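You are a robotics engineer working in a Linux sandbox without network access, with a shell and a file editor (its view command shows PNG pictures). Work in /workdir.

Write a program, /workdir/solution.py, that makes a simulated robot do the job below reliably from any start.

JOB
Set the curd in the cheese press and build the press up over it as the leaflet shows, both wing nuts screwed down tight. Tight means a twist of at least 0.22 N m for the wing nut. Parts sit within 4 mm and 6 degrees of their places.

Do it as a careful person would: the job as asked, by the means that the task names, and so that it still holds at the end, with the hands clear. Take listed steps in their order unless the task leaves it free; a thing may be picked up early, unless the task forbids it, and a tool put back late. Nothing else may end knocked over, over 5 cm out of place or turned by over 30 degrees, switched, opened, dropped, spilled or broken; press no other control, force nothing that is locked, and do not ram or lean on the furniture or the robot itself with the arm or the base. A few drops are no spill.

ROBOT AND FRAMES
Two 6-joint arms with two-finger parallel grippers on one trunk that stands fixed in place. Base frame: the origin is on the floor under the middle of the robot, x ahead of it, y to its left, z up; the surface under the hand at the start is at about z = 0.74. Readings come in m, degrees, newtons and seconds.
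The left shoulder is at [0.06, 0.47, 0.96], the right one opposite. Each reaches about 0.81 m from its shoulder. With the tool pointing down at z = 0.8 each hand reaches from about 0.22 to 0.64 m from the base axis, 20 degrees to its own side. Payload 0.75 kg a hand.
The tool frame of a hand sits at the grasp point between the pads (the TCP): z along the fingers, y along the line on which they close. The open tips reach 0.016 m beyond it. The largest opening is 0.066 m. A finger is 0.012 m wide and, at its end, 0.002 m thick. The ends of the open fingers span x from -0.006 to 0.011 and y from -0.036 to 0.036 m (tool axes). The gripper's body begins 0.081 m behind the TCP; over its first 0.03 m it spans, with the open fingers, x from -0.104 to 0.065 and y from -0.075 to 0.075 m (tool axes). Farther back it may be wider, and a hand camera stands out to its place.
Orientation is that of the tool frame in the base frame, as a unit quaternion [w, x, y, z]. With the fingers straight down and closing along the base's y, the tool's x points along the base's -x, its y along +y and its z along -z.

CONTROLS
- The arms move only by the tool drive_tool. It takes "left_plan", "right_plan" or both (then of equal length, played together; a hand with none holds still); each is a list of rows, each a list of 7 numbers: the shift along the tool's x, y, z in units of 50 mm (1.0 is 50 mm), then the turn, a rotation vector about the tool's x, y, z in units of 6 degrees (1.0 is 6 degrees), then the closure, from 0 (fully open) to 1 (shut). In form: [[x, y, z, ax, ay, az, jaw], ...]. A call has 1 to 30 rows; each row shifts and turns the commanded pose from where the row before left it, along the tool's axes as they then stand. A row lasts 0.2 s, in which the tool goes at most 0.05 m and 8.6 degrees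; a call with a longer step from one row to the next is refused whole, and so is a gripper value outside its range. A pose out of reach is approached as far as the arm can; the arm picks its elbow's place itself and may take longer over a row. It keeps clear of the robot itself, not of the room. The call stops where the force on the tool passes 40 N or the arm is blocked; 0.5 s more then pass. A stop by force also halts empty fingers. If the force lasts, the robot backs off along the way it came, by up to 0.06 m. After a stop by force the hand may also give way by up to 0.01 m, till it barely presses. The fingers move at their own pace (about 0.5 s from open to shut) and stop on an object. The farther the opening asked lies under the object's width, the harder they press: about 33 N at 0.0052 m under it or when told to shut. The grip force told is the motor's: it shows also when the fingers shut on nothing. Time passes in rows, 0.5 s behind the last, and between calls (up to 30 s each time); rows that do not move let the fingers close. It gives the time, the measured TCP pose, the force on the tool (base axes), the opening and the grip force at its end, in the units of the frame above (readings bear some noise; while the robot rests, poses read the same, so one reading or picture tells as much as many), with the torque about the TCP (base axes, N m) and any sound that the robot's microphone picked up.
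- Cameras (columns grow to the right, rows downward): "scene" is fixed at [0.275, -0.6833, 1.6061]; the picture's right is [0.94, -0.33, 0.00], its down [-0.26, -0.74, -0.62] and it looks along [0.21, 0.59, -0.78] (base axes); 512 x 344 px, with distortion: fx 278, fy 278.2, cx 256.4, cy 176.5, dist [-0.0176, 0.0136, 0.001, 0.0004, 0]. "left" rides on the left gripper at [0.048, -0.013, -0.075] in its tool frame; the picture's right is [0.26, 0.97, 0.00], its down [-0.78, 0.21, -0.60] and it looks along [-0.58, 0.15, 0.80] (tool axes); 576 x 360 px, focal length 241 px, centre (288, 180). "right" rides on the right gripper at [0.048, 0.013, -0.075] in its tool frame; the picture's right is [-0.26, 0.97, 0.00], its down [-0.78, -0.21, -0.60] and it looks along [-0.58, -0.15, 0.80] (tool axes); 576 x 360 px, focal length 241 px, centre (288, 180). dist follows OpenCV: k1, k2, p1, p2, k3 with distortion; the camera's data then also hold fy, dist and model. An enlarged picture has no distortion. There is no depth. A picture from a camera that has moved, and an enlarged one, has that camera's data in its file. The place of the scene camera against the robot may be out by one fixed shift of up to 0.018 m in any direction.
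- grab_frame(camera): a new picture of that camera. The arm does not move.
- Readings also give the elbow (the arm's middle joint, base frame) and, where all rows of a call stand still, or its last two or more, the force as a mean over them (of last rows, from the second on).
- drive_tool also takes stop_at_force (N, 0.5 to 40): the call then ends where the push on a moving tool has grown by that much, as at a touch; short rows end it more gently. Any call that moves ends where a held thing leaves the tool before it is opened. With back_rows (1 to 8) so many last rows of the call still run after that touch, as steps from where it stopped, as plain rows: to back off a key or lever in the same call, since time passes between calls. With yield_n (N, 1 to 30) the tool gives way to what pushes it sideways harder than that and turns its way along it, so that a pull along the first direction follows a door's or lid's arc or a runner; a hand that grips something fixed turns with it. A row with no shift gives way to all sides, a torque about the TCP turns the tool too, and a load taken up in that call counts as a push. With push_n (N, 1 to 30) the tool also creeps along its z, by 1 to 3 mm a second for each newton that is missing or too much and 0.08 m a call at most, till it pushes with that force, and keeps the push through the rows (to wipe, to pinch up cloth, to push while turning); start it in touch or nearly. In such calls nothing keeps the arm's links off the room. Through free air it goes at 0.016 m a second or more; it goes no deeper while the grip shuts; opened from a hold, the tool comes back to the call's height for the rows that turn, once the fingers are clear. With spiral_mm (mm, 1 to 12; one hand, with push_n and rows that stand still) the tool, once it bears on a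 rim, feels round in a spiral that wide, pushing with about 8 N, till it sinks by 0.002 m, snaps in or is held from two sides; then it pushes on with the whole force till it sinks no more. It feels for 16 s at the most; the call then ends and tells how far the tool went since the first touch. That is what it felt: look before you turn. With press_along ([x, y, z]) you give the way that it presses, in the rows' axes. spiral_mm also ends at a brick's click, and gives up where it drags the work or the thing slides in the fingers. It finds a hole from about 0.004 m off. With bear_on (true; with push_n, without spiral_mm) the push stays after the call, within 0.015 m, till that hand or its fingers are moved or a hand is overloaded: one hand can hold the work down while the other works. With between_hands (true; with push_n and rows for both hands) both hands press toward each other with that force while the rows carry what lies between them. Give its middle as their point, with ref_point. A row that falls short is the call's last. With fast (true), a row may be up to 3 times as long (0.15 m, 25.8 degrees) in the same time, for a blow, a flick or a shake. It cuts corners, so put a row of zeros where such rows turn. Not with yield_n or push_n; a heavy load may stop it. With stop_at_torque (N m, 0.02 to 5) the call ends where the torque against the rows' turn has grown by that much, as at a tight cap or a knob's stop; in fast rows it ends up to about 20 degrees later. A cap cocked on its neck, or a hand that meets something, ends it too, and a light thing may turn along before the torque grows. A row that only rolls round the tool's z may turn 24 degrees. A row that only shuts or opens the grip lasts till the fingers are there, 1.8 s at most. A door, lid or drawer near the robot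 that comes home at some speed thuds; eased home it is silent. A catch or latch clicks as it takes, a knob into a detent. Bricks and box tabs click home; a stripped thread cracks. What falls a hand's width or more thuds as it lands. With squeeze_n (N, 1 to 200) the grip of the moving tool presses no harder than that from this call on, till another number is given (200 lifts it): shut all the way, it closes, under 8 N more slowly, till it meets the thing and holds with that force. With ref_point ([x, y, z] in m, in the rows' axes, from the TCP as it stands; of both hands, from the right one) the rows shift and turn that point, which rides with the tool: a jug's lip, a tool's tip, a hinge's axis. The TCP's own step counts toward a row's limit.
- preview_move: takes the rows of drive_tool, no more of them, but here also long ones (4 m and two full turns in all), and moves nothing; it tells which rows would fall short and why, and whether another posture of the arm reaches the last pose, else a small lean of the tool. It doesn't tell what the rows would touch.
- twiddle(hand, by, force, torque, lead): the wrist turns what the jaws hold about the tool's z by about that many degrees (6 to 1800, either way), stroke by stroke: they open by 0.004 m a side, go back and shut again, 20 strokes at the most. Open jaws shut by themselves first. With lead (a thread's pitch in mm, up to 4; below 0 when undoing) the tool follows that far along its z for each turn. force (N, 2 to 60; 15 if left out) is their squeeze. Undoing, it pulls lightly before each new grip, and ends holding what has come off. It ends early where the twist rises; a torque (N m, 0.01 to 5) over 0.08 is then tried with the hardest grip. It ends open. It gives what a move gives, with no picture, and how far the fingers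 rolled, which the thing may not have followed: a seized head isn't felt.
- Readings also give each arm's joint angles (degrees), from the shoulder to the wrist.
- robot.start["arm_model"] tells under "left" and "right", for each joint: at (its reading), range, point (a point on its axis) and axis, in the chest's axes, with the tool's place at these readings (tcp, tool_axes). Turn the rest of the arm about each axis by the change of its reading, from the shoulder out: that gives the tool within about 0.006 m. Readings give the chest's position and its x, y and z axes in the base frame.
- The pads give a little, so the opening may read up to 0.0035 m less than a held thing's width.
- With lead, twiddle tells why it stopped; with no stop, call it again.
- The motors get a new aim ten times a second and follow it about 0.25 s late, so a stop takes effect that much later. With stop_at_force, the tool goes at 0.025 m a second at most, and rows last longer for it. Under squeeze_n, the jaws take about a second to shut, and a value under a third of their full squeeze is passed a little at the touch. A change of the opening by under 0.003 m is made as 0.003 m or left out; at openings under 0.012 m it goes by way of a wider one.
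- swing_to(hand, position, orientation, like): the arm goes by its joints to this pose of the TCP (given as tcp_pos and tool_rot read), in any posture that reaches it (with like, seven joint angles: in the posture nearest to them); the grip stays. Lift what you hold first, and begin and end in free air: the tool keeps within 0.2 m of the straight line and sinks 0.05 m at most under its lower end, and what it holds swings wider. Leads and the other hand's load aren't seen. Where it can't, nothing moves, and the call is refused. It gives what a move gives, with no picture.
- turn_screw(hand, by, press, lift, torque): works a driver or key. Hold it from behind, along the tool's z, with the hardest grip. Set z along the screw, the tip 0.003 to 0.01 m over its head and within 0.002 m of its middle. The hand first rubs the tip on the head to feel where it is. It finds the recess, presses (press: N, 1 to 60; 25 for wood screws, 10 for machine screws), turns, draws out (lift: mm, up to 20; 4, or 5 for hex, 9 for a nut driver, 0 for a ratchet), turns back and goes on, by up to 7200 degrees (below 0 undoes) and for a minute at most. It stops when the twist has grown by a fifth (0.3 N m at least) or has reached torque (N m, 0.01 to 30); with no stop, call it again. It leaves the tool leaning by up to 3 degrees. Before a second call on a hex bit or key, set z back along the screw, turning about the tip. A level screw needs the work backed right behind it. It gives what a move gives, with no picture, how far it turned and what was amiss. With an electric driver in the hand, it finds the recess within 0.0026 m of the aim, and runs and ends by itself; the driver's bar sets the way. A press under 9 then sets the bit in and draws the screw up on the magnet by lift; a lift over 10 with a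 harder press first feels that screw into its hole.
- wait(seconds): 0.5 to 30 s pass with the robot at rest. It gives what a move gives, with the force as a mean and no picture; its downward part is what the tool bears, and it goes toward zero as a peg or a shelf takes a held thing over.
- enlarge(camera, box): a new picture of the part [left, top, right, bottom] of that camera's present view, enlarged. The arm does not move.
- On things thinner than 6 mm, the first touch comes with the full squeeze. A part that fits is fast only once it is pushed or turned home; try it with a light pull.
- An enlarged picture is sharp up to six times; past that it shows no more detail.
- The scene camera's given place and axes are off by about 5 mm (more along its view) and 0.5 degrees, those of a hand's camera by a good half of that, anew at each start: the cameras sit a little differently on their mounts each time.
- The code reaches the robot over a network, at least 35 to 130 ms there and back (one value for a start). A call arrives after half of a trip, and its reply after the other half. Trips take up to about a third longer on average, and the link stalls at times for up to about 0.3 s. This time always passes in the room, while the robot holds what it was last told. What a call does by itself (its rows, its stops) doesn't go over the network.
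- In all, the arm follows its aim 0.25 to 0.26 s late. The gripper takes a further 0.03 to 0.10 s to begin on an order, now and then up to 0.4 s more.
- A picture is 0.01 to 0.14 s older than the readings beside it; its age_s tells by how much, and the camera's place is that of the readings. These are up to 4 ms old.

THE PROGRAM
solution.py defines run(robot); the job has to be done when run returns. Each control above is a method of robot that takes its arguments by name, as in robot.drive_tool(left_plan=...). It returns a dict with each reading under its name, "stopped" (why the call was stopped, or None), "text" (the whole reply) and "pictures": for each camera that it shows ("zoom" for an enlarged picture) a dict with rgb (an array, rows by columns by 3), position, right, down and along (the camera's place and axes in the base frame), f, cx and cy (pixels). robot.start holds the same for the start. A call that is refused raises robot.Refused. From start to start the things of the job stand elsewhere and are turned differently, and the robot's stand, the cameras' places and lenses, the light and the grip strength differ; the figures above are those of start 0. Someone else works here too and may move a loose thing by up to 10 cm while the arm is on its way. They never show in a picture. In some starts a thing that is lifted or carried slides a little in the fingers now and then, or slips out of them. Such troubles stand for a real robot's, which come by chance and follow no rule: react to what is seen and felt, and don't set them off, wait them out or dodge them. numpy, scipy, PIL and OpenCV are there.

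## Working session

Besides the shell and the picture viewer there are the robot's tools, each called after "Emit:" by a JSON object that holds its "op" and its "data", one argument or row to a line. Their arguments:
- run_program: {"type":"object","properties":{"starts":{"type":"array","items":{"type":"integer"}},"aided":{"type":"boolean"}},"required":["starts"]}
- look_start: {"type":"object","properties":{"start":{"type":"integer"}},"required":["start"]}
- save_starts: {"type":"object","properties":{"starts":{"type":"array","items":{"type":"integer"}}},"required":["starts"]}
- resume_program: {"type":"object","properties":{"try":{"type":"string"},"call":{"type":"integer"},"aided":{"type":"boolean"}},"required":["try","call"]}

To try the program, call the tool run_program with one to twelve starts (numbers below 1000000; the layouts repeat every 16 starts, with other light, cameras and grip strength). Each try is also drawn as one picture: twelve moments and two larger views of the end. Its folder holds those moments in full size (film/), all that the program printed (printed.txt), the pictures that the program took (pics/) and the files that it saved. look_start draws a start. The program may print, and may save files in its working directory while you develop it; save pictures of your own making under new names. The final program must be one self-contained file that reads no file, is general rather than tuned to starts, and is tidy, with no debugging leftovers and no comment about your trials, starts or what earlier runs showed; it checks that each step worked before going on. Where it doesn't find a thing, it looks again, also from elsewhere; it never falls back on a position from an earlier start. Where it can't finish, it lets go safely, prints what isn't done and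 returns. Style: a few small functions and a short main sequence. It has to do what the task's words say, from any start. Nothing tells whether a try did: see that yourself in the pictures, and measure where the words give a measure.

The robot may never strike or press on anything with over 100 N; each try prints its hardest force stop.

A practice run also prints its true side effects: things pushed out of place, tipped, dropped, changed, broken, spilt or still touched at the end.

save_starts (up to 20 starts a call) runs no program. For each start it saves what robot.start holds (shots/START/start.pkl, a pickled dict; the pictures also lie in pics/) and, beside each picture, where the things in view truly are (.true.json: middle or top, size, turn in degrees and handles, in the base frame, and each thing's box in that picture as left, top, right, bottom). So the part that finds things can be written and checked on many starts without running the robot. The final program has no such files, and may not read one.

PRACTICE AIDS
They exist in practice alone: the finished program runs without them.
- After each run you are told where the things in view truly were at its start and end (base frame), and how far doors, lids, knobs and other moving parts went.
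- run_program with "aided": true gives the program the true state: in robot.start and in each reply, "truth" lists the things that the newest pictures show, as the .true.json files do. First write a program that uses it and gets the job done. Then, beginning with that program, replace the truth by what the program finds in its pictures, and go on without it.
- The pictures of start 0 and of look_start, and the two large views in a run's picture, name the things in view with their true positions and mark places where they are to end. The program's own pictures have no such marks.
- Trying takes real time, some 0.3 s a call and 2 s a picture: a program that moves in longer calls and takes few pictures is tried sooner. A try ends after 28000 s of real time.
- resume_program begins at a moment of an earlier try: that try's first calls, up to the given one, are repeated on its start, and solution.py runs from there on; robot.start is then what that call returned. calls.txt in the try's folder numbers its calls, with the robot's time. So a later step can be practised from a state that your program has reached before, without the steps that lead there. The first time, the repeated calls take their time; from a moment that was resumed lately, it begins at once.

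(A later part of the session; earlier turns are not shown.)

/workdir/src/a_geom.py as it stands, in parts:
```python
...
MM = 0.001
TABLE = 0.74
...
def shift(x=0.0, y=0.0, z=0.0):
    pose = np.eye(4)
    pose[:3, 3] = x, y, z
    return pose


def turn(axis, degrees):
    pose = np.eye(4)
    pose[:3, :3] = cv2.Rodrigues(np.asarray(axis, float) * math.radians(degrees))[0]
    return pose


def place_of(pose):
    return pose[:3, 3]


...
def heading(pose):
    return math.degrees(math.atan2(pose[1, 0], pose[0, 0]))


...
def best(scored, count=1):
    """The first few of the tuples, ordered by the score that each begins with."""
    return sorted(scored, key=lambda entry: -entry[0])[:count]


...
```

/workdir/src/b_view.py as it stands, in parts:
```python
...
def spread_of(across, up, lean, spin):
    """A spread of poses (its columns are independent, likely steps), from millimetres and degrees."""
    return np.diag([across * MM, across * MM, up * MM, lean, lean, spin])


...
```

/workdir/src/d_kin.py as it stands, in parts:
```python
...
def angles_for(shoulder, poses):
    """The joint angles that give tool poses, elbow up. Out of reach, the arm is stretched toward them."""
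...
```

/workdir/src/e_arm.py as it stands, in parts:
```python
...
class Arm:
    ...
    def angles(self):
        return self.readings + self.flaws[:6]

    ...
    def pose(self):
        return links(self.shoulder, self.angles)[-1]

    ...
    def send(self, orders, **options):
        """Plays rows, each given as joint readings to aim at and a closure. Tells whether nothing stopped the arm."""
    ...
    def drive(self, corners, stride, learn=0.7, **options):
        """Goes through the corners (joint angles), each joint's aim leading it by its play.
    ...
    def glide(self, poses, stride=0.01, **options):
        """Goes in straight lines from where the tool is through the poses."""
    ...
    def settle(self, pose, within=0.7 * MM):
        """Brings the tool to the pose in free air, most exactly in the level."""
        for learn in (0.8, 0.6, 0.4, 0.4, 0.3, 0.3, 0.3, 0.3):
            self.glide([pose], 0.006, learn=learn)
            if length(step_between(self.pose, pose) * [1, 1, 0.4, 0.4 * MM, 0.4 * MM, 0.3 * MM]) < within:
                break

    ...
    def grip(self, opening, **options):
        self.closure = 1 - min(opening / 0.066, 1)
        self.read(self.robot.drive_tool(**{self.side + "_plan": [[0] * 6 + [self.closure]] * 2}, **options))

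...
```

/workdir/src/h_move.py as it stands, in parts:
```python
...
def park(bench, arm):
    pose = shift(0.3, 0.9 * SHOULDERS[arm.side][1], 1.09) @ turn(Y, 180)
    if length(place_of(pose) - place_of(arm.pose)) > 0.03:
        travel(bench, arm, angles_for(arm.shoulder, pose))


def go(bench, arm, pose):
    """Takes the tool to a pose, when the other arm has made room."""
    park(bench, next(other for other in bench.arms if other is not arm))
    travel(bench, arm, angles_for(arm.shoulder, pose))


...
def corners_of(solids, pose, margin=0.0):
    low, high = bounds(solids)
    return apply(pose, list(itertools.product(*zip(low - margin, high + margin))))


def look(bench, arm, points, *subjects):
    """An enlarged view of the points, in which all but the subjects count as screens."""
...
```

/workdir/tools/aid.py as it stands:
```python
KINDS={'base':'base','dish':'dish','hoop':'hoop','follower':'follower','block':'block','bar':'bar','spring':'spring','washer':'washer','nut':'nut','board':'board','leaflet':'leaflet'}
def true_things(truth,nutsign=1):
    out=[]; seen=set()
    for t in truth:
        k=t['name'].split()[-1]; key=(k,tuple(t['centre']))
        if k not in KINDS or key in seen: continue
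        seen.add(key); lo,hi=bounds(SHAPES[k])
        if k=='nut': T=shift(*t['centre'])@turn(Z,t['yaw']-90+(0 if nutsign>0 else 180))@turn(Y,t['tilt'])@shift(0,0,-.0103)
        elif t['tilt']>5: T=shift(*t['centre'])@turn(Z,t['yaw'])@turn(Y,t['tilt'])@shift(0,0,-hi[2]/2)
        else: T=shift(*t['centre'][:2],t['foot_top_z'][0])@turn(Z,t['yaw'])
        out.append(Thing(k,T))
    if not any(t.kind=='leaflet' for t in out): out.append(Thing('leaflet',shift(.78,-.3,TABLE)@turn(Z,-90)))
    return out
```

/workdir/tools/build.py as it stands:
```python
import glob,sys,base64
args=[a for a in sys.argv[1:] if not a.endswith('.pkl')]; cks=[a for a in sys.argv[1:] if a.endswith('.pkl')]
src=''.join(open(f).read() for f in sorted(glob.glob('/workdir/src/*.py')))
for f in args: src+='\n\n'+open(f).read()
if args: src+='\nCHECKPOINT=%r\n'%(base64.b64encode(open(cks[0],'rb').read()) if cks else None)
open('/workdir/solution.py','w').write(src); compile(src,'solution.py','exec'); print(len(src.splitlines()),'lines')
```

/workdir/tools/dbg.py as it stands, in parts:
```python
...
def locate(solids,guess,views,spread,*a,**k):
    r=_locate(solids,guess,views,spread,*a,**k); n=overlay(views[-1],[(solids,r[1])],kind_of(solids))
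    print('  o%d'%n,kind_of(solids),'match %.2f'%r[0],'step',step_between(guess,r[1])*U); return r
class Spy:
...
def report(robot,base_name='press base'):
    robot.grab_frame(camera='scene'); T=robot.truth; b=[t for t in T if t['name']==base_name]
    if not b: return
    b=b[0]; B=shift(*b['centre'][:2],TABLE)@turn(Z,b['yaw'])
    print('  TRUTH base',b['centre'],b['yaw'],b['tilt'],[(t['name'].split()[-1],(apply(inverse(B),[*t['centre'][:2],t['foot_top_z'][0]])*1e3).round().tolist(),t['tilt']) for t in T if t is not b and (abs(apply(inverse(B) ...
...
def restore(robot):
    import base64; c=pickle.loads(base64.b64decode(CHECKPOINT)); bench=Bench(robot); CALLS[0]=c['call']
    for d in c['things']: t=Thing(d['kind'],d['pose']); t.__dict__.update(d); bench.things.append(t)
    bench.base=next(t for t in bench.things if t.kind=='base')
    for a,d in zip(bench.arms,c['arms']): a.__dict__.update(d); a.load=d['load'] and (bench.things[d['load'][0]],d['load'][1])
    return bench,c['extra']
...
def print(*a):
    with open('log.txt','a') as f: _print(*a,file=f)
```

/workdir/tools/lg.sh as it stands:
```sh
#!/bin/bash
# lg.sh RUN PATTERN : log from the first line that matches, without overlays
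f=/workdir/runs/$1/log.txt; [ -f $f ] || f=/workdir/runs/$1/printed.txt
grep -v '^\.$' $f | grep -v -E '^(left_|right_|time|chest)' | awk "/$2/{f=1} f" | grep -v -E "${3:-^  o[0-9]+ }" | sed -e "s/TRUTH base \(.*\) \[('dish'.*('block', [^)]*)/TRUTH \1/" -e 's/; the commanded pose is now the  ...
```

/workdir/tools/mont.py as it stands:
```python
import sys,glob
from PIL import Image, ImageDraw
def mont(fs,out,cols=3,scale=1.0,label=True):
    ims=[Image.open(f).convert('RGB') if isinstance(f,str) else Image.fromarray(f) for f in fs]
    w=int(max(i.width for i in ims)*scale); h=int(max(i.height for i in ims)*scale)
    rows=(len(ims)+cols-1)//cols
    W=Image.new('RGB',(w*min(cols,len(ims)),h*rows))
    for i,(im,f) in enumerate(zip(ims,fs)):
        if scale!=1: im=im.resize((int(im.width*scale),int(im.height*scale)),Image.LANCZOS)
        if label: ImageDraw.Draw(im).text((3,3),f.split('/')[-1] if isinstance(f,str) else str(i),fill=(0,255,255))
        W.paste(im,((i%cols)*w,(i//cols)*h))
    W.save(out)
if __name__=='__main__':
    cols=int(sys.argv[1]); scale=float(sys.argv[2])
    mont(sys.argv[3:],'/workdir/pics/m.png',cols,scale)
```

View /workdir/pics/m.png

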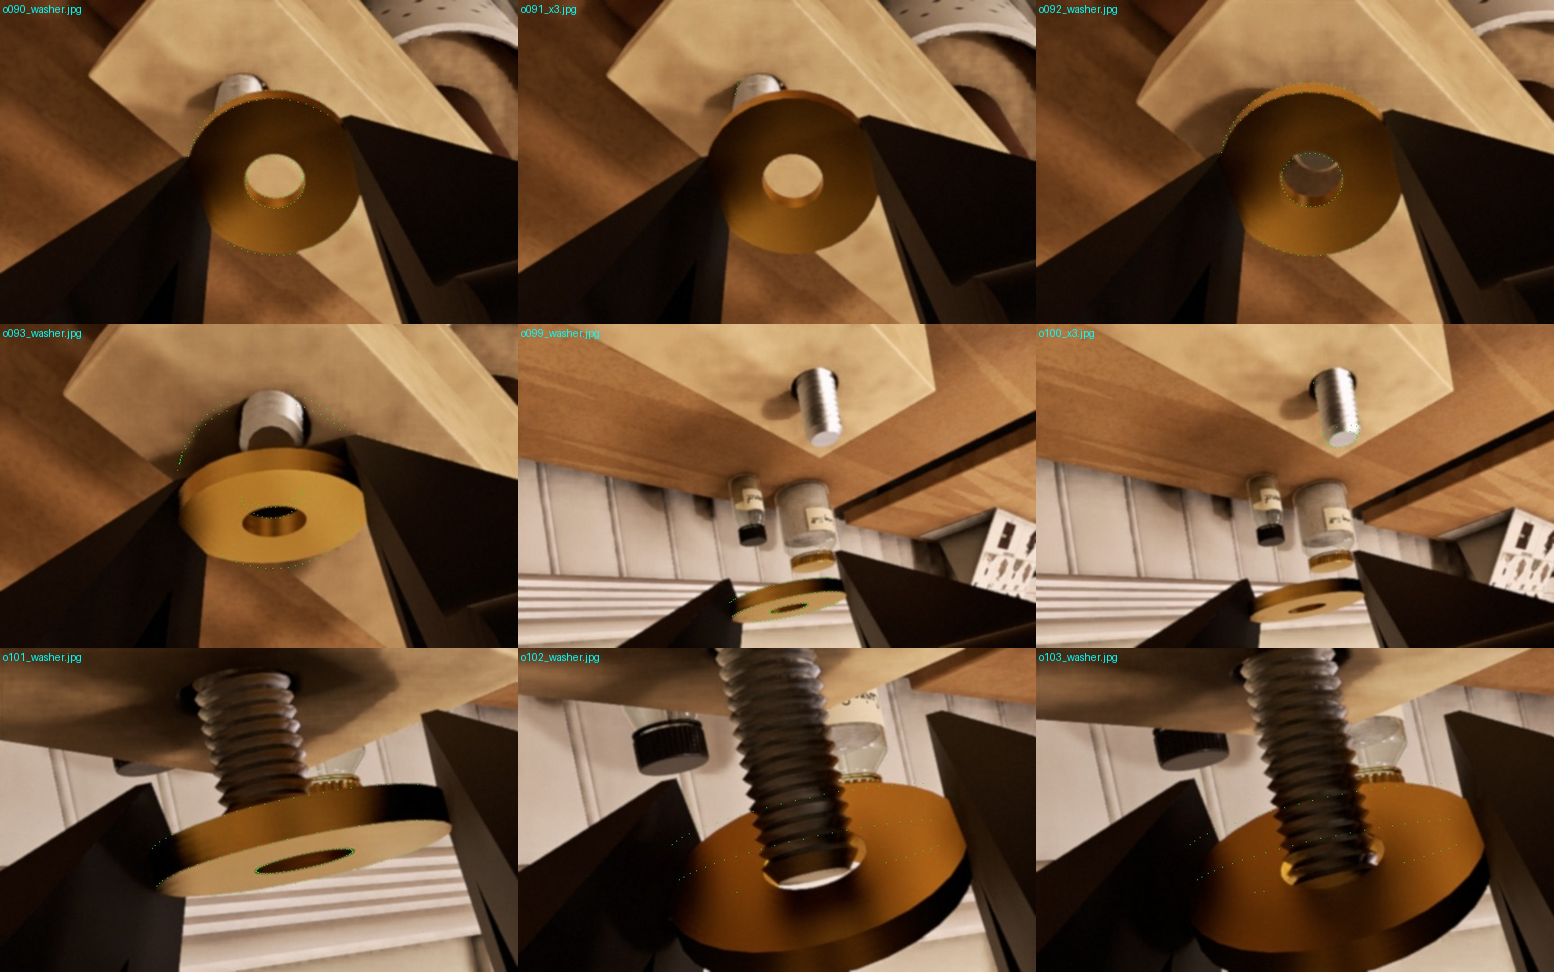

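```bash
cd /workdir; ls runs/020_start3/ck* | xargs -n1 basename | tr '\n' ' '; cat > tools/x8.py <<'E'
def ERROR(a): return np.eye(4)
def run(robot):
    robot=Spy(robot); bench,extra=restore(robot); arm=bench.arms[1]
    nut=[t for t in bench.things if t.kind=='nut' and t.fitted][0]
    arm.grip(.055)
    def tool_at(spin_near):
        T=[shift(*place_of(nut.pose))@turn(Z,heading(nut.pose)+a)@shift(0,0,.011)@turn(Y,180)@shift(0,0,-.016) for a in(0,180)]
        return min(T,key=lambda t:abs(angles_for(arm.shoulder,t)[5]-spin_near))
    T=tool_at(-90); print(angles_for(arm.shoulder,T))
    go(bench,arm,shift(0,0,.03)@T)
    def see():
        v=look(bench,arm,corners_of(nut.solids,nut.pose,.01),nut,bench.base)
        s,P=locate(nut.solids,nut.pose,[v],spread_of(.7,2,1,8)); nut.pose=P; print('  nut z',P[2,3]-TABLE,'heading',heading(P))
    see(); T=tool_at(-90); arm.settle(shift(0,0,.015)@T); arm.settle(T)
    for k in range(16):
        arm.grip(0,squeeze_n=30); print(k,'opening',arm.opening,'torque',arm.torque,'z',arm.pose[2,3]-TABLE,'spin',arm.angles[5])
        q0=arm.angles; q=q0.copy(); q[5]+=180 if q0[5]<-12 else 165-q0[5]
        ok=arm.drive([q],.02,learn=0,stop_at_torque=.3)
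        print('   turned',arm.angles[5]-q0[5],'torque',arm.torque,'force',arm.force,'z',arm.pose[2,3]-TABLE,'opening',arm.opening)
        turned=arm.angles[5]-q0[5]; nut.pose=nut.pose@turn(Z,-turned)
        if not ok:
            print(arm.reply['text'])
            for j in range(8):
                q=arm.angles; a=arm.aim.copy(); a[5]+=1.5; arm.send([(a,1)]*3); print('    more',arm.angles[5]-q0[5],arm.aim[5]-arm.readings[5],'torque',arm.torque,'opening',arm.opening)
                if abs(arm.torque[2])>.5: break
            break
        arm.grip(.055); see(); arm.settle(tool_at(-90),1.2*MM)
    arm.grip(.055); see(); arm.glide([shift(0,0,.04)@arm.pose]); park(bench,arm); report(robot)
E
python3 tools/build.py tools/aid.py tools/dbg.py tools/x8.py runs/020_start3/ck0465_step11.pkl
```

```text
ck0079_step0.pkl ck0089_held0.pkl ck0115_step1.pkl ck0126_held1.pkl ck0142_step2.pkl ck0153_held2.pkl ck0169_step3.pkl ck0178_held3.pkl ck0194_step4.pkl ck0204_held4.pkl ck0243_step5.pkl ck0252_held5.pkl ck0274_step6.pkl ck0285_held6.pkl ck0303_step7.pkl ck0315_held7.pkl ck0333_step8.pkl ck0343_held8.pkl ck0361_step9.pkl ck0372_held9.pkl ck0394_step10.pkl ck0431_step10.pkl ck0444_held10.pkl ck0465_step11.pkl ck0475_held11.pkl ck0485_step11.pkl ck0511_step11.pkl ck0518_step11.pkl ck0525_step11.pkl 1112 lines
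```

Emit:
{"op": "resume_program", "data": {
  "try": "020_start3",
  "call": 465,
  "aided": true
}}

```text
start 3: the program crashed; ended at 780 s after 27 calls; force stops 1, the hardest at 40 N; side effects: none; picture: runs/021_start3/film.png
truly, at the start (base frame, m): press base middle [0.393, 0.031, 0.857], turned -93.0 degrees; whey dish middle [0.28, 0.263, 0.752], turned -91.0 degrees; curd hoop middle [0.58, 0.236, 0.777], turned 161.0 degrees; round follower middle [0.522, 0.427, 0.756], turned 103.0 degrees; pusher block middle [0.325, 0.443, 0.762], turned 125.0 degrees; cross bar middle [0.269, -0.268, 0.749], turned -86.0 degrees; coil spring middle [0.579, -0.141, 0.76], turned -81.0 degrees; coil spring middle [0.232, 0.04, 0.76], turned 133.0 degrees; cross bar middle [0.351, -0.269, 0.749], turned -96.0 degrees; brass washer middle [0.487, -0.249, 0.757], turned -90.0 degrees; brass washer middle [0.487, -0.304, 0.757], turned -90.0 degrees; wing nut middle [0.529, -0.194, 0.748], turned 144.0 degrees; wing nut middle [0.568, -0.353, 0.748], turned 42.0 degrees; press parts board middle [0.463, -0.228, 0.751], turned -90.0 degrees; leaflet middle [0.73, -0.301, 0.873], turned -88.0 degrees
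truly, at the end (base frame, m): press base middle [0.393, 0.032, 0.857], turned -93.0 degrees; whey dish middle [0.393, 0.033, 0.778], turned 42.0 degrees; curd hoop middle [0.393, 0.033, 0.807], turned 102.0 degrees; round follower middle [0.394, 0.034, 0.834], turned 56.0 degrees; pusher block middle [0.394, 0.033, 0.854], turned 86.0 degrees; cross bar middle [0.392, 0.031, 0.886], turned 87.0 degrees; cross bar middle [0.393, 0.031, 0.944], turned 87.0 degrees; brass washer middle [0.399, -0.05, 0.954], turned -60.0 degrees; wing nut middle [0.333, -0.317, 0.748], turned 32.0 degrees; wing nut middle [0.388, -0.063, 0.972], turned 178.0 degrees; press parts board middle [0.455, -0.233, 0.751], turned -81.0 degrees; leaflet middle [0.73, -0.301, 0.873], turned -88.0 degrees
Traceback (most recent call last):
  File "solution.py", line 1109, in run
    arm.grip(.055); see(); arm.settle(tool_at(-90),1.2*MM)
                           ~~~~~~~~~~^^^^^^^^^^^^^^^^^^^^^
  File "solution.py", line 499, in settle
    self.glide([pose], 0.006, learn=learn)
    ~~~~~~~~~~^^^^^^^^^^^^^^^^^^^^^^^^^^^^
  File "solution.py", line 493, in glide
    raise Trouble(f"the {self.side} wrist would have to flip")
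<run_path>.Trouble: the right wrist would have to flip
```

```bash
cd /workdir; cat runs/021_start3/log.txt; python3 tools/mont.py 3 0.8 runs/021_start3/o*.jpg
```

```text
[ 50.33  49.31  34.91   0.    95.78 -36.87]
  o1 nut match 0.67 step [-0.08 -0.12  1.96 -0.68  0.06 -0.31]
  nut z 0.22487436943958983 heading -93.10072165558041
0 opening 0.0398 torque [-0.01  0.02 -0.11] z 0.25175333985456283 spin -36.70002327402316
   turned 179.3918387835463 torque [ 0.07 -0.36  0.13] force [-0.9  0.4 -0.5] z 0.250860955447613 opening 0.0398
  o2 nut match 0.59 step [-0.29  0.65 -1.37  0.11 -0.14 -0.94]
  nut z 0.22350814830986288 heading 86.56659415809801
1 opening 0.0398 torque [ 0.11 -0.19 -0.06] z 0.2513177167695282 spin -36.05696336096469
   turned 179.66497673504733 torque [-0.02 -0.03  0.12] force [ 2.7  1.3 -0.4] z 0.25088572893592764 opening 0.0398
  o3 nut match 0.59 step [-0.2   0.24 -0.46 -0.37  0.09  0.71]
  nut z 0.22304504944297565 heading -92.38805230523992
```

View /workdir/pics/m.png

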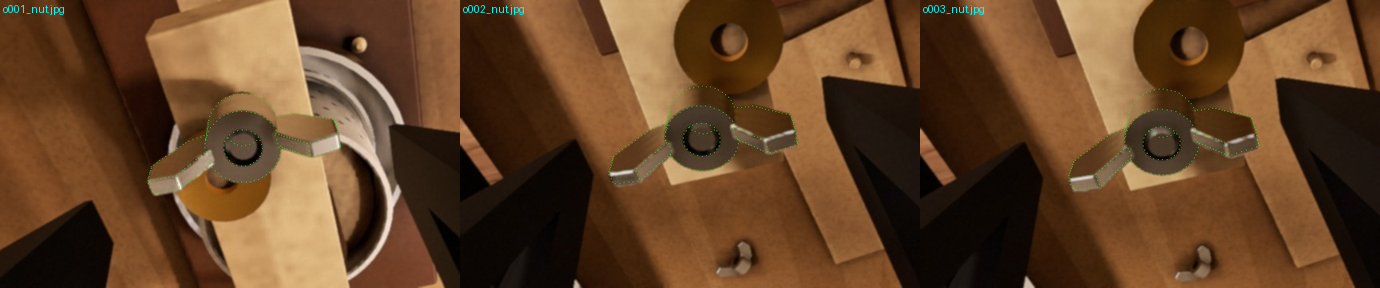

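```bash
cd /workdir; sed -i 's/arm.grip(.055); see(); arm.settle(tool_at(-90),1.2\*MM)/arm.grip(.055); see(); arm.drive([angles_for(arm.shoulder,tool_at(-90))],.03); arm.settle(tool_at(-90),1.2*MM)/; s/range(16)/range(24)/' tools/x8.py; python3 tools/build.py tools/aid.py tools/dbg.py tools/x8.py runs/020_start3/ck0465_step11.pkl
```

```text
1112 lines
```

Emit:
{"op": "resume_program", "data": {
  "try": "020_start3",
  "call": 465,
  "aided": true
}}

```text
start 3: the program ran to its end; ended at 972 s after 120 calls; force stops 0; side effects: none; picture: runs/022_start3/film.png
truly, at the start (base frame, m): press base middle [0.393, 0.031, 0.857], turned -93.0 degrees; whey dish middle [0.28, 0.263, 0.752], turned -91.0 degrees; curd hoop middle [0.58, 0.236, 0.777], turned 161.0 degrees; round follower middle [0.522, 0.427, 0.756], turned 103.0 degrees; pusher block middle [0.325, 0.443, 0.762], turned 125.0 degrees; cross bar middle [0.269, -0.268, 0.749], turned -86.0 degrees; coil spring middle [0.579, -0.141, 0.76], turned -81.0 degrees; coil spring middle [0.232, 0.04, 0.76], turned 133.0 degrees; cross bar middle [0.351, -0.269, 0.749], turned -96.0 degrees; brass washer middle [0.487, -0.249, 0.757], turned -90.0 degrees; brass washer middle [0.487, -0.304, 0.757], turned -90.0 degrees; wing nut middle [0.529, -0.194, 0.748], turned 144.0 degrees; wing nut middle [0.568, -0.353, 0.748], turned 42.0 degrees; press parts board middle [0.463, -0.228, 0.751], turned -90.0 degrees; leaflet middle [0.73, -0.301, 0.873], turned -88.0 degrees
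truly, at the end (base frame, m): press base middle [0.392, 0.031, 0.857], turned -94.0 degrees; whey dish middle [0.393, 0.032, 0.778], turned 42.0 degrees; curd hoop middle [0.392, 0.033, 0.807], turned 101.0 degrees; round follower middle [0.393, 0.033, 0.834], turned 55.0 degrees; pusher block middle [0.393, 0.033, 0.854], turned 85.0 degrees; cross bar middle [0.392, 0.031, 0.886], turned 86.0 degrees; coil spring middle [0.399, 0.125, 0.917], turned 151.0 degrees; cross bar middle [0.393, 0.03, 0.944], turned 86.0 degrees; brass washer middle [0.397, -0.051, 0.953], turned -61.0 degrees; brass washer middle [0.399, 0.125, 0.957], turned -157.0 degrees; wing nut middle [0.333, -0.317, 0.748], turned 32.0 degrees; wing nut middle [0.386, -0.064, 0.965], turned -71.0 degrees; press parts board middle [0.455, -0.233, 0.751], turned -81.0 degrees
```

```bash
cd /workdir; tools/lg.sh 022_start3 . | tail -75 | cut -c1-170
```

```text
[ 50.33  49.31  34.91   0.    95.78 -36.87]
  nut z 0.22453970444197568 heading -93.17726306261747
0 opening 0.0398 torque [-0.1   0.26  0.13] z 0.24839838058035335 spin -36.34940446275316
   turned 180.05960519536256 torque [0.1  0.04 0.15] force [-1.9 -2.6  0.3] z 0.2476535032767485 opening 0.0398
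  nut z 0.22296608567732146 heading 86.90319631115655
1 opening 0.0398 torque [ 0.24 -0.07 -0.07] z 0.2514690009023015 spin -36.603379568507634
   turned 179.16944584690475 torque [ 0.13 -0.18  0.12] force [-1.1 -1.6  3. ] z 0.25054483571496144 opening 0.0398
  nut z 0.22271269278746686 heading -92.3426999159482
2 opening 0.0398 torque [-0.03 -0.03  0.06] z 0.25116756826541775 spin -37.49108908396806
   turned 179.70496394284868 torque [ 0.   -0.21  0.14] force [-1.5 -1.3  4.5] z 0.2507682447624564 opening 0.0398
  nut z 0.22204034462189215 heading 87.35995301759635
3 opening 0.0398 torque [ 0.14 -0.16  0.05] z 0.24677939123232995 spin -37.264353214779284
   turned 179.89348455358513 torque [ 0.2 -0.1  0.1] force [ 0.4 -2.1  2.5] z 0.24584769139017593 opening 0.0398
  nut z 0.22174205786141987 heading -92.89598504603727
4 opening 0.0398 torque [-0.09  0.08 -0.14] z 0.2456967527017595 spin -36.75193558445115
   turned 179.30278848363184 torque [ 0.12 -0.1   0.15] force [-2.1 -1.8  3.2] z 0.245003897088516 opening 0.0398
  nut z 0.2208334530211573 heading 87.58691387863823
5 opening 0.0398 torque [ 0.15 -0.05 -0.11] z 0.2463350320215847 spin -37.10708914300458
   turned 179.79789623562576 torque [0.17 0.08 0.11] force [-13.3 -16.9  -0.3] z 0.2458208274013397 opening 0.0398
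  nut z 0.21998850806411785 heading -92.03241563606278
6 opening 0.0398 torque [-0.05  0.02  0.05] z 0.24640495874864343 spin -37.73592251101948
   turned 179.59834954023907 torque [0.16 0.02 0.08] force [-2.  -1.9  1.5] z 0.24566028422734687 opening 0.0398
  nut z 0.21938769305128047 heading 87.89994483431218
7 opening 0.0398 torque [ 0.13 -0.33  0.04] z 0.24554594225036497 spin -37.48067914120447
   turned 179.70776349363254 torque [-0.03 -0.16  0.19] force [-3.2 -2.7  1.5] z 0.24455530852862517 opening 0.0398
  nut z 0.21870318365782115 heading -92.0922900147243
8 opening 0.0398 torque [ 0.13  0.16 -0.06] z 0.24527929382452174 spin -37.6089739274934
   turned 179.27934916437707 torque [-0.07 -0.24  0.1 ] force [-0.6 -1.4 -0.8] z 0.24481047811265133 opening 0.0398
  nut z 0.2180943282520631 heading 88.38149216482977
9 opening 0.0398 torque [-0.06  0.08 -0.09] z 0.2457224452238197 spin -37.75643726553449
   turned 179.86182401775545 torque [-0.04 -0.13  0.17] force [5.3 2.3 0.3] z 0.24514315494694883 opening 0.0398
  nut z 0.21742288664833975 heading -91.62414578802463
10 opening 0.0398 torque [-0.07  0.14 -0.02] z 0.2438315314329138 spin -38.172709235880845
   turned 179.20815475482937 torque [ 0.05 -0.27  0.13] force [-10.1 -11.3   0.6] z 0.24311247096057398 opening 0.0398
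  nut z 0.21672671502645302 heading 88.81370853837578
11 opening 0.0398 torque [-0.12  0.17  0.07] z 0.242604706960605 spin -38.565475255555285
   turned 179.5056918095608 torque [ 0.02 -0.33  0.15] force [-1.3 -1.2  4.6] z 0.24180917448383676 opening 0.0398
  nut z 0.21632815904387614 heading -91.12456728739713
12 opening 0.0398 torque [-0.13 -0.12 -0.07] z 0.24483419712132726 spin -38.70988193777448
   turned 179.38142382045987 torque [-0.15 -0.15  0.12] force [2.3 2.5 0.5] z 0.24467936358322717 opening 0.0398
  nut z 0.21571576175283091 heading 89.04612438761384
13 opening 0.0398 torque [0.08 0.02 0.13] z 0.2430004387079192 spin -38.749505934781524
  STOPPED call 572  in row 20 (right hand): the held thing left the tool
   turned 141.63840797590825 torque [-0.01 -0.06 -0.15] force [1.6 2.9 1.7] z 0.2440338470589809 opening 0.007
right joints allow a turn about the tool's z of: [70.0, -270.0]
stops so far: 1, the hardest at 40 N
stopped in row 20 (right hand): the held thing left the tool
    more 141.99589670331574 1.1425112725924862 torque [-0.1  -0.02  0.21] opening 0.007
    more 143.6658934294085 0.9725145464997382 torque [-0.09 -0.01  0.18] opening 0.007
    more 145.1956084812357 0.9427994946725562 torque [-0.07  0.    0.17] opening 0.007
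    more 146.63310055279894 1.0053074231093007 torque [ 0.05 -0.09  0.18] opening 0.007
    more 148.25114255077568 0.8872654251325542 torque [ 0.03 -0.08  0.17] opening 0.007
    more 149.9796328836669 0.6587750922413278 torque [ 0.04 -0.09  0.16] opening 0.007
    more 151.55125826533254 0.5871497105757157 torque [ 0.05 -0.11  0.15] opening 0.007
    more 153.05563289918746 0.5827750767207789 torque [-0.02  0.15  0.13] opening 0.007
  nut z 0.21532801779555766 heading -55.579532017305795
  TRUTH [0.392, 0.031, 0.857] -94.0 0, ('bar', [0.0, 0.0, 135.0], 1), ('spring', [-94.0, 0.0, 157.0], 1), ('bar', [1.0, 1.0, 193.0], 1), ('washer', [81.0, 11.0, 211.0], 1
```

```bash
cd /workdir; cat > tools/x8.py <<'E'
def ERROR(a): return np.eye(4)
def run(robot):
    robot=Spy(robot); bench,extra=restore(robot); arm=bench.arms[1]
    nut=[t for t in bench.things if t.kind=='nut' and t.fitted][0]
    arm.grip(.055)
    def tool(h): return shift(*place_of(nut.pose))@turn(Z,h)@shift(0,0,.007)@turn(Y,180)@shift(-.0027,0,-.016)
    def start(): return min((heading(nut.pose)+70+a for a in(0,180)),key=lambda h:abs(angles_for(arm.shoulder,tool(h))[5]+110))
    go(bench,arm,shift(0,0,.03)@tool(start()))
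    def see():
        v=look(bench,arm,corners_of(nut.solids,nut.pose,.01),nut,bench.base)
        s,P=best([locate(nut.solids,nut.pose@turn(Z,a),[v],spread_of(.7,2,.3,8)) for a in(0,)])[0]; nut.pose=shift(*place_of(P))@turn(Z,heading(P)); print('  nut z %.1f heading %.1f'%((P[2,3]-TABLE)*1e3,heading(P)))
    see(); arm.settle(shift(0,0,.015)@tool(start()))
    for k in range(20):
        h=start(); arm.drive([angles_for(arm.shoulder,tool(h))],.03); arm.settle(tool(h),1.2*MM)
        arm.grip(.024); q0=arm.angles
        ok=arm.glide([tool(h-a) for a in np.linspace(0,214,8)[1:]],learn=0,stop_at_torque=.15)
        turned=arm.angles[5]-q0[5]; print(k,'turned %.1f'%turned,'torque',arm.torque,'force',arm.force,'opening',arm.opening,'lag %.2f'%(arm.aim[5]-arm.readings[5]))
        if not ok:
            for j in range(40):
                a=arm.aim.copy(); a[5]+=1.5; arm.send([(a,arm.closure)]*3); print('    more %.1f lag %.2f'%(arm.angles[5]-q0[5],arm.aim[5]-arm.readings[5]),'torque',arm.torque,'force',arm.force,'opening',arm.opening)
                if abs(arm.torque[2])>1.6: break
            turned=arm.angles[5]-q0[5]
        nut.pose=nut.pose@turn(Z,34-turned)
        arm.grip(.055); see()
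        if not ok: break
    arm.glide([shift(0,0,.04)@arm.pose]); park(bench,arm); report(robot)
E
python3 tools/build.py tools/aid.py tools/dbg.py tools/x8.py runs/020_start3/ck0465_step11.pkl
```

```text
1110 lines
```

Emit:
{"op": "resume_program", "data": {
  "try": "020_start3",
  "call": 465,
  "aided": true
}}

```text
start 3: the program ran to its end; ended at 1106 s after 126 calls; force stops 0; side effects: none; picture: runs/023_start3/film.png
truly, at the start (base frame, m): press base middle [0.393, 0.031, 0.857], turned -93.0 degrees; whey dish middle [0.28, 0.263, 0.752], turned -91.0 degrees; curd hoop middle [0.58, 0.236, 0.777], turned 161.0 degrees; round follower middle [0.522, 0.427, 0.756], turned 103.0 degrees; pusher block middle [0.325, 0.443, 0.762], turned 125.0 degrees; cross bar middle [0.269, -0.268, 0.749], turned -86.0 degrees; coil spring middle [0.579, -0.141, 0.76], turned -81.0 degrees; coil spring middle [0.232, 0.04, 0.76], turned 133.0 degrees; cross bar middle [0.351, -0.269, 0.749], turned -96.0 degrees; brass washer middle [0.487, -0.249, 0.757], turned -90.0 degrees; brass washer middle [0.487, -0.304, 0.757], turned -90.0 degrees; wing nut middle [0.529, -0.194, 0.748], turned 144.0 degrees; wing nut middle [0.568, -0.353, 0.748], turned 42.0 degrees; press parts board middle [0.463, -0.228, 0.751], turned -90.0 degrees; leaflet middle [0.73, -0.301, 0.873], turned -88.0 degrees
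truly, at the end (base frame, m): press base middle [0.392, 0.032, 0.857], turned -94.0 degrees; whey dish middle [0.393, 0.033, 0.778], turned 42.0 degrees; curd hoop middle [0.392, 0.034, 0.807], turned 101.0 degrees; round follower middle [0.394, 0.035, 0.834], turned 55.0 degrees; pusher block middle [0.393, 0.034, 0.854], turned 85.0 degrees; cross bar middle [0.392, 0.033, 0.886], turned 86.0 degrees; coil spring middle [0.386, -0.063, 0.913], turned -70.0 degrees; coil spring middle [0.399, 0.127, 0.917], turned 152.0 degrees; cross bar middle [0.392, 0.031, 0.944], turned 86.0 degrees; brass washer middle [0.397, -0.05, 0.953], turned -61.0 degrees; brass washer middle [0.398, 0.127, 0.957], turned -160.0 degrees; wing nut middle [0.333, -0.317, 0.748], turned 32.0 degrees; wing nut middle [0.386, -0.063, 0.965], turned -113.0 degrees; press parts board middle [0.455, -0.233, 0.751], turned -81.0 degrees
```

```bash
cd /workdir; tools/lg.sh 023_start3 . | tail -75 | cut -c1-150
```

```text
  nut z 223.8 heading -92.9
0 turned 212.7 torque [ 0.01 -0.03  0.11] force [10.8 12.4  1.3] opening 0.0242 lag 0.57
  nut z 223.6 heading 82.9
1 turned 213.2 torque [-0.03  0.11  0.14] force [12.4 13.7  2.8] opening 0.0242 lag 0.20
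  nut z 223.2 heading -101.4
2 turned 213.0 torque [0.03 0.07 0.15] force [ 2.3  3.2 -2.6] opening 0.0238 lag 0.39
  nut z 222.7 heading 72.7
3 turned 213.4 torque [-0.03  0.1   0.1 ] force [12.6 16.   2.4] opening 0.0242 lag 0.39
  nut z 222.1 heading -111.6
4 turned 213.3 torque [ 0.16 -0.01  0.09] force [ 0.3 -1.3 -5.6] opening 0.0242 lag 0.29
  nut z 221.6 heading 62.1
5 turned 213.0 torque [0.07 0.   0.14] force [ 8.8  9.3 -0.7] opening 0.0238 lag 0.44
  nut z 221.3 heading -119.4
6 turned 212.9 torque [-0.01  0.08  0.1 ] force [10.8 12.7  1. ] opening 0.0242 lag 0.68
  nut z 220.9 heading 55.9
7 turned 212.8 torque [-0.13 -0.01  0.14] force [13.1 13.3  3.1] opening 0.0242 lag 0.82
  nut z 219.9 heading -127.7
8 turned 213.1 torque [-0.13  0.02  0.12] force [8.9 8.4 1.6] opening 0.0246 lag 0.64
  nut z 219.4 heading 51.2
9 turned 213.3 torque [-0.05 -0.05  0.11] force [ 3.2  1.2 -1.3] opening 0.0242 lag 0.51
  nut z 218.7 heading -134.0
10 turned 213.3 torque [-0.01  0.12  0.12] force [13.1 13.2  3.5] opening 0.0242 lag 0.35
  nut z 218.0 heading 41.8
11 turned 213.3 torque [-0.07  0.    0.09] force [7.5 6.7 1.7] opening 0.0242 lag 0.37
  nut z 217.4 heading -141.5
12 turned 213.5 torque [ 0.02 -0.13  0.11] force [ 5.9  6.6 -0.5] opening 0.0238 lag 0.26
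  nut z 216.2 heading 33.4
  STOPPED call 579  in row 25 (right hand): the torque grew by the amount asked
13 turned 86.8 torque [0.02 0.   0.12] force [2.9 4.1 1.3] opening 0.025 lag 0.00
    more 87.2 lag 1.08 torque [ 0.07 -0.01  0.54] force [-0.3 -0.2  0. ] opening 0.025
    more 88.3 lag 1.50 torque [-0.06  0.07  0.84] force [ 1.9 -0.1  1.2] opening 0.0254
    more 89.3 lag 1.93 torque [-0.11  0.12  0.89] force [10.5  9.5  6.1] opening 0.0261
    more 90.4 lag 2.37 torque [-0.08  0.08  1.17] force [6.3 5.9 4.1] opening 0.0269
    more 91.4 lag 2.88 torque [0.01 0.04 1.54] force [8.2 5.5 4.6] opening 0.0277
    more 93.0 lag 2.75 torque [-0.06  0.11  1.44] force [4.7 4.2 3.8] opening 0.0285
    more 93.5 lag 3.79 torque [-0.13  0.14  1.98] force [5.  3.6 2.5] opening 0.0285
  nut z 212.8 heading -23.0
  TRUTH [0.392, 0.032, 0.857] -94.0 0, ('bar', [-1.0, -0.0, 135.0], 1), ('spring', [95.0, 1.0, 153.0], 1), ('spring', [-95.0, 0.0, 157.0], 1), ('bar',
```

```bash
cd /workdir; tools/lg.sh 020_start3 '^nut right lean 90' NONE | grep -v TRUTH | head -40 | cut -c1-120
```

```text
nut right lean 90 [18.  4.  6.] via call 394
  o106 nut match 0.64 step [-0.34  0.36  0.62  0.02 -0.1  -1.29]
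  o107 nut match 0.62 step [ 0.11  0.12 -0.61  0.1   0.07 -0.33]
  opening 0.0105
  o108 nut match 0.58 step [-0.37 -0.11  0.26 -0.52  0.67 -0.23]
  set [ 0.58  0.74  0.27  0.14 -0.15  0.12] [ 1.1 -0.1  3. ]
nut right lean 40 [11.  0. 22.] final call 411
  o109 nut match 0.37 step [-2.77  1.62  0.65 -0.01  0.04  0.39]
  o110 nut match 0.42 step [-0.63 -0.12  0.29 -0.   -0.   -0.09]
  STOPPED call 422  in row 3 (right hand): the held thing left the tool
TROUBLE the nut slipped out of the fingers
  refound nut [ 0.34 -0.31  0.75] 90.0
  o111 nut match 0.14 step [-3.89  4.09 -0.13  0.02 -0.02  1.7 ]
  o112 nut match 0.23 step [ 7.84  2.39  0.02  0.01 -0.06 -7.74]
  o113 nut match 0.57 step [-0.08 -0.79  0.09  0.13  0.12  2.02]
  o114 nut match 0.18 step [ 7.2  -0.61  0.01 -0.    0.01  1.53]
nut right lean 70 [13.  0. 16.] final call 431
  o115 nut match 0.62 step [ 1.38  0.65  0.9  -0.04 -0.05 -0.21]
  o116 nut match 0.64 step [-0.27 -0.83  0.25 -0.02  0.03 -0.09]
  opening 0.0398
  o117 nut match 0.71 step [ 0.12 -1.46 -1.02 -0.77 -0.08 -0.13]
  o118 x3 match 0.51 step [-1.28 -0.65 -0.09  0.   -0.   -0.  ]
  o119 nut match 0.69 step [-0.03 -0.42 -0.05 -1.6   0.16 -0.04]
  entered [ 0.76  1.31  8.4  -0.56 -0.04  0.55] [-2.  -2.1  9. ] call 457
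  STOPPED call 458  in row 2 (right hand): it sank and bears again, or is held from two sides
  FELT time: 728.7
  o120 nut match 0.62 step [ 0.04 -0.5   0.04 -1.29 -0.07  0.03]
  felt [ 0.77 -0.86 -1.21 -1.96  0.02  0.84] [-1.5 -0.8 -0.7] call 459
  o121 nut match 0.63 step [-0.03 -0.69  0.2  -1.67  0.17 -0.1 ]
  lowered 10 [ 1.01 -1.14  2.47 -1.59 -0.09 -0.29] [1.7 0.7 5.8]
  o122 nut match 0.59 step [ 0.43  0.29  0.92 -0.41  0.3   0.  ]
nut right lean 50 [-7.  0. 26.] final call 465
  o123 nut match 0.43 step [0.52 0.82 0.27 0.01 0.05 1.19]
  o124 nut match 0.47 step [-0.17  0.16  0.19 -0.04  0.01 -0.39]
  opening 0.039
  STOPPED call 476  in row 25 (right hand): the held thing left the tool
  SOUND call 476 ['heard: thud']
TROUBLE the nut slipped out of the fingers
  refound nut [ 0.24 -0.02  0.75] 90.0
  o125 nut match 0.40 step [-0.08 -0.45  0.1  -0.04 -0.11  1.05]
```

```bash
cd /workdir; python3 tools/mont.py 3 0.9 runs/020_start3/o1{07,08,09,10,16,17,19,23,24}_*.jpg
```

```text
(no output)
```

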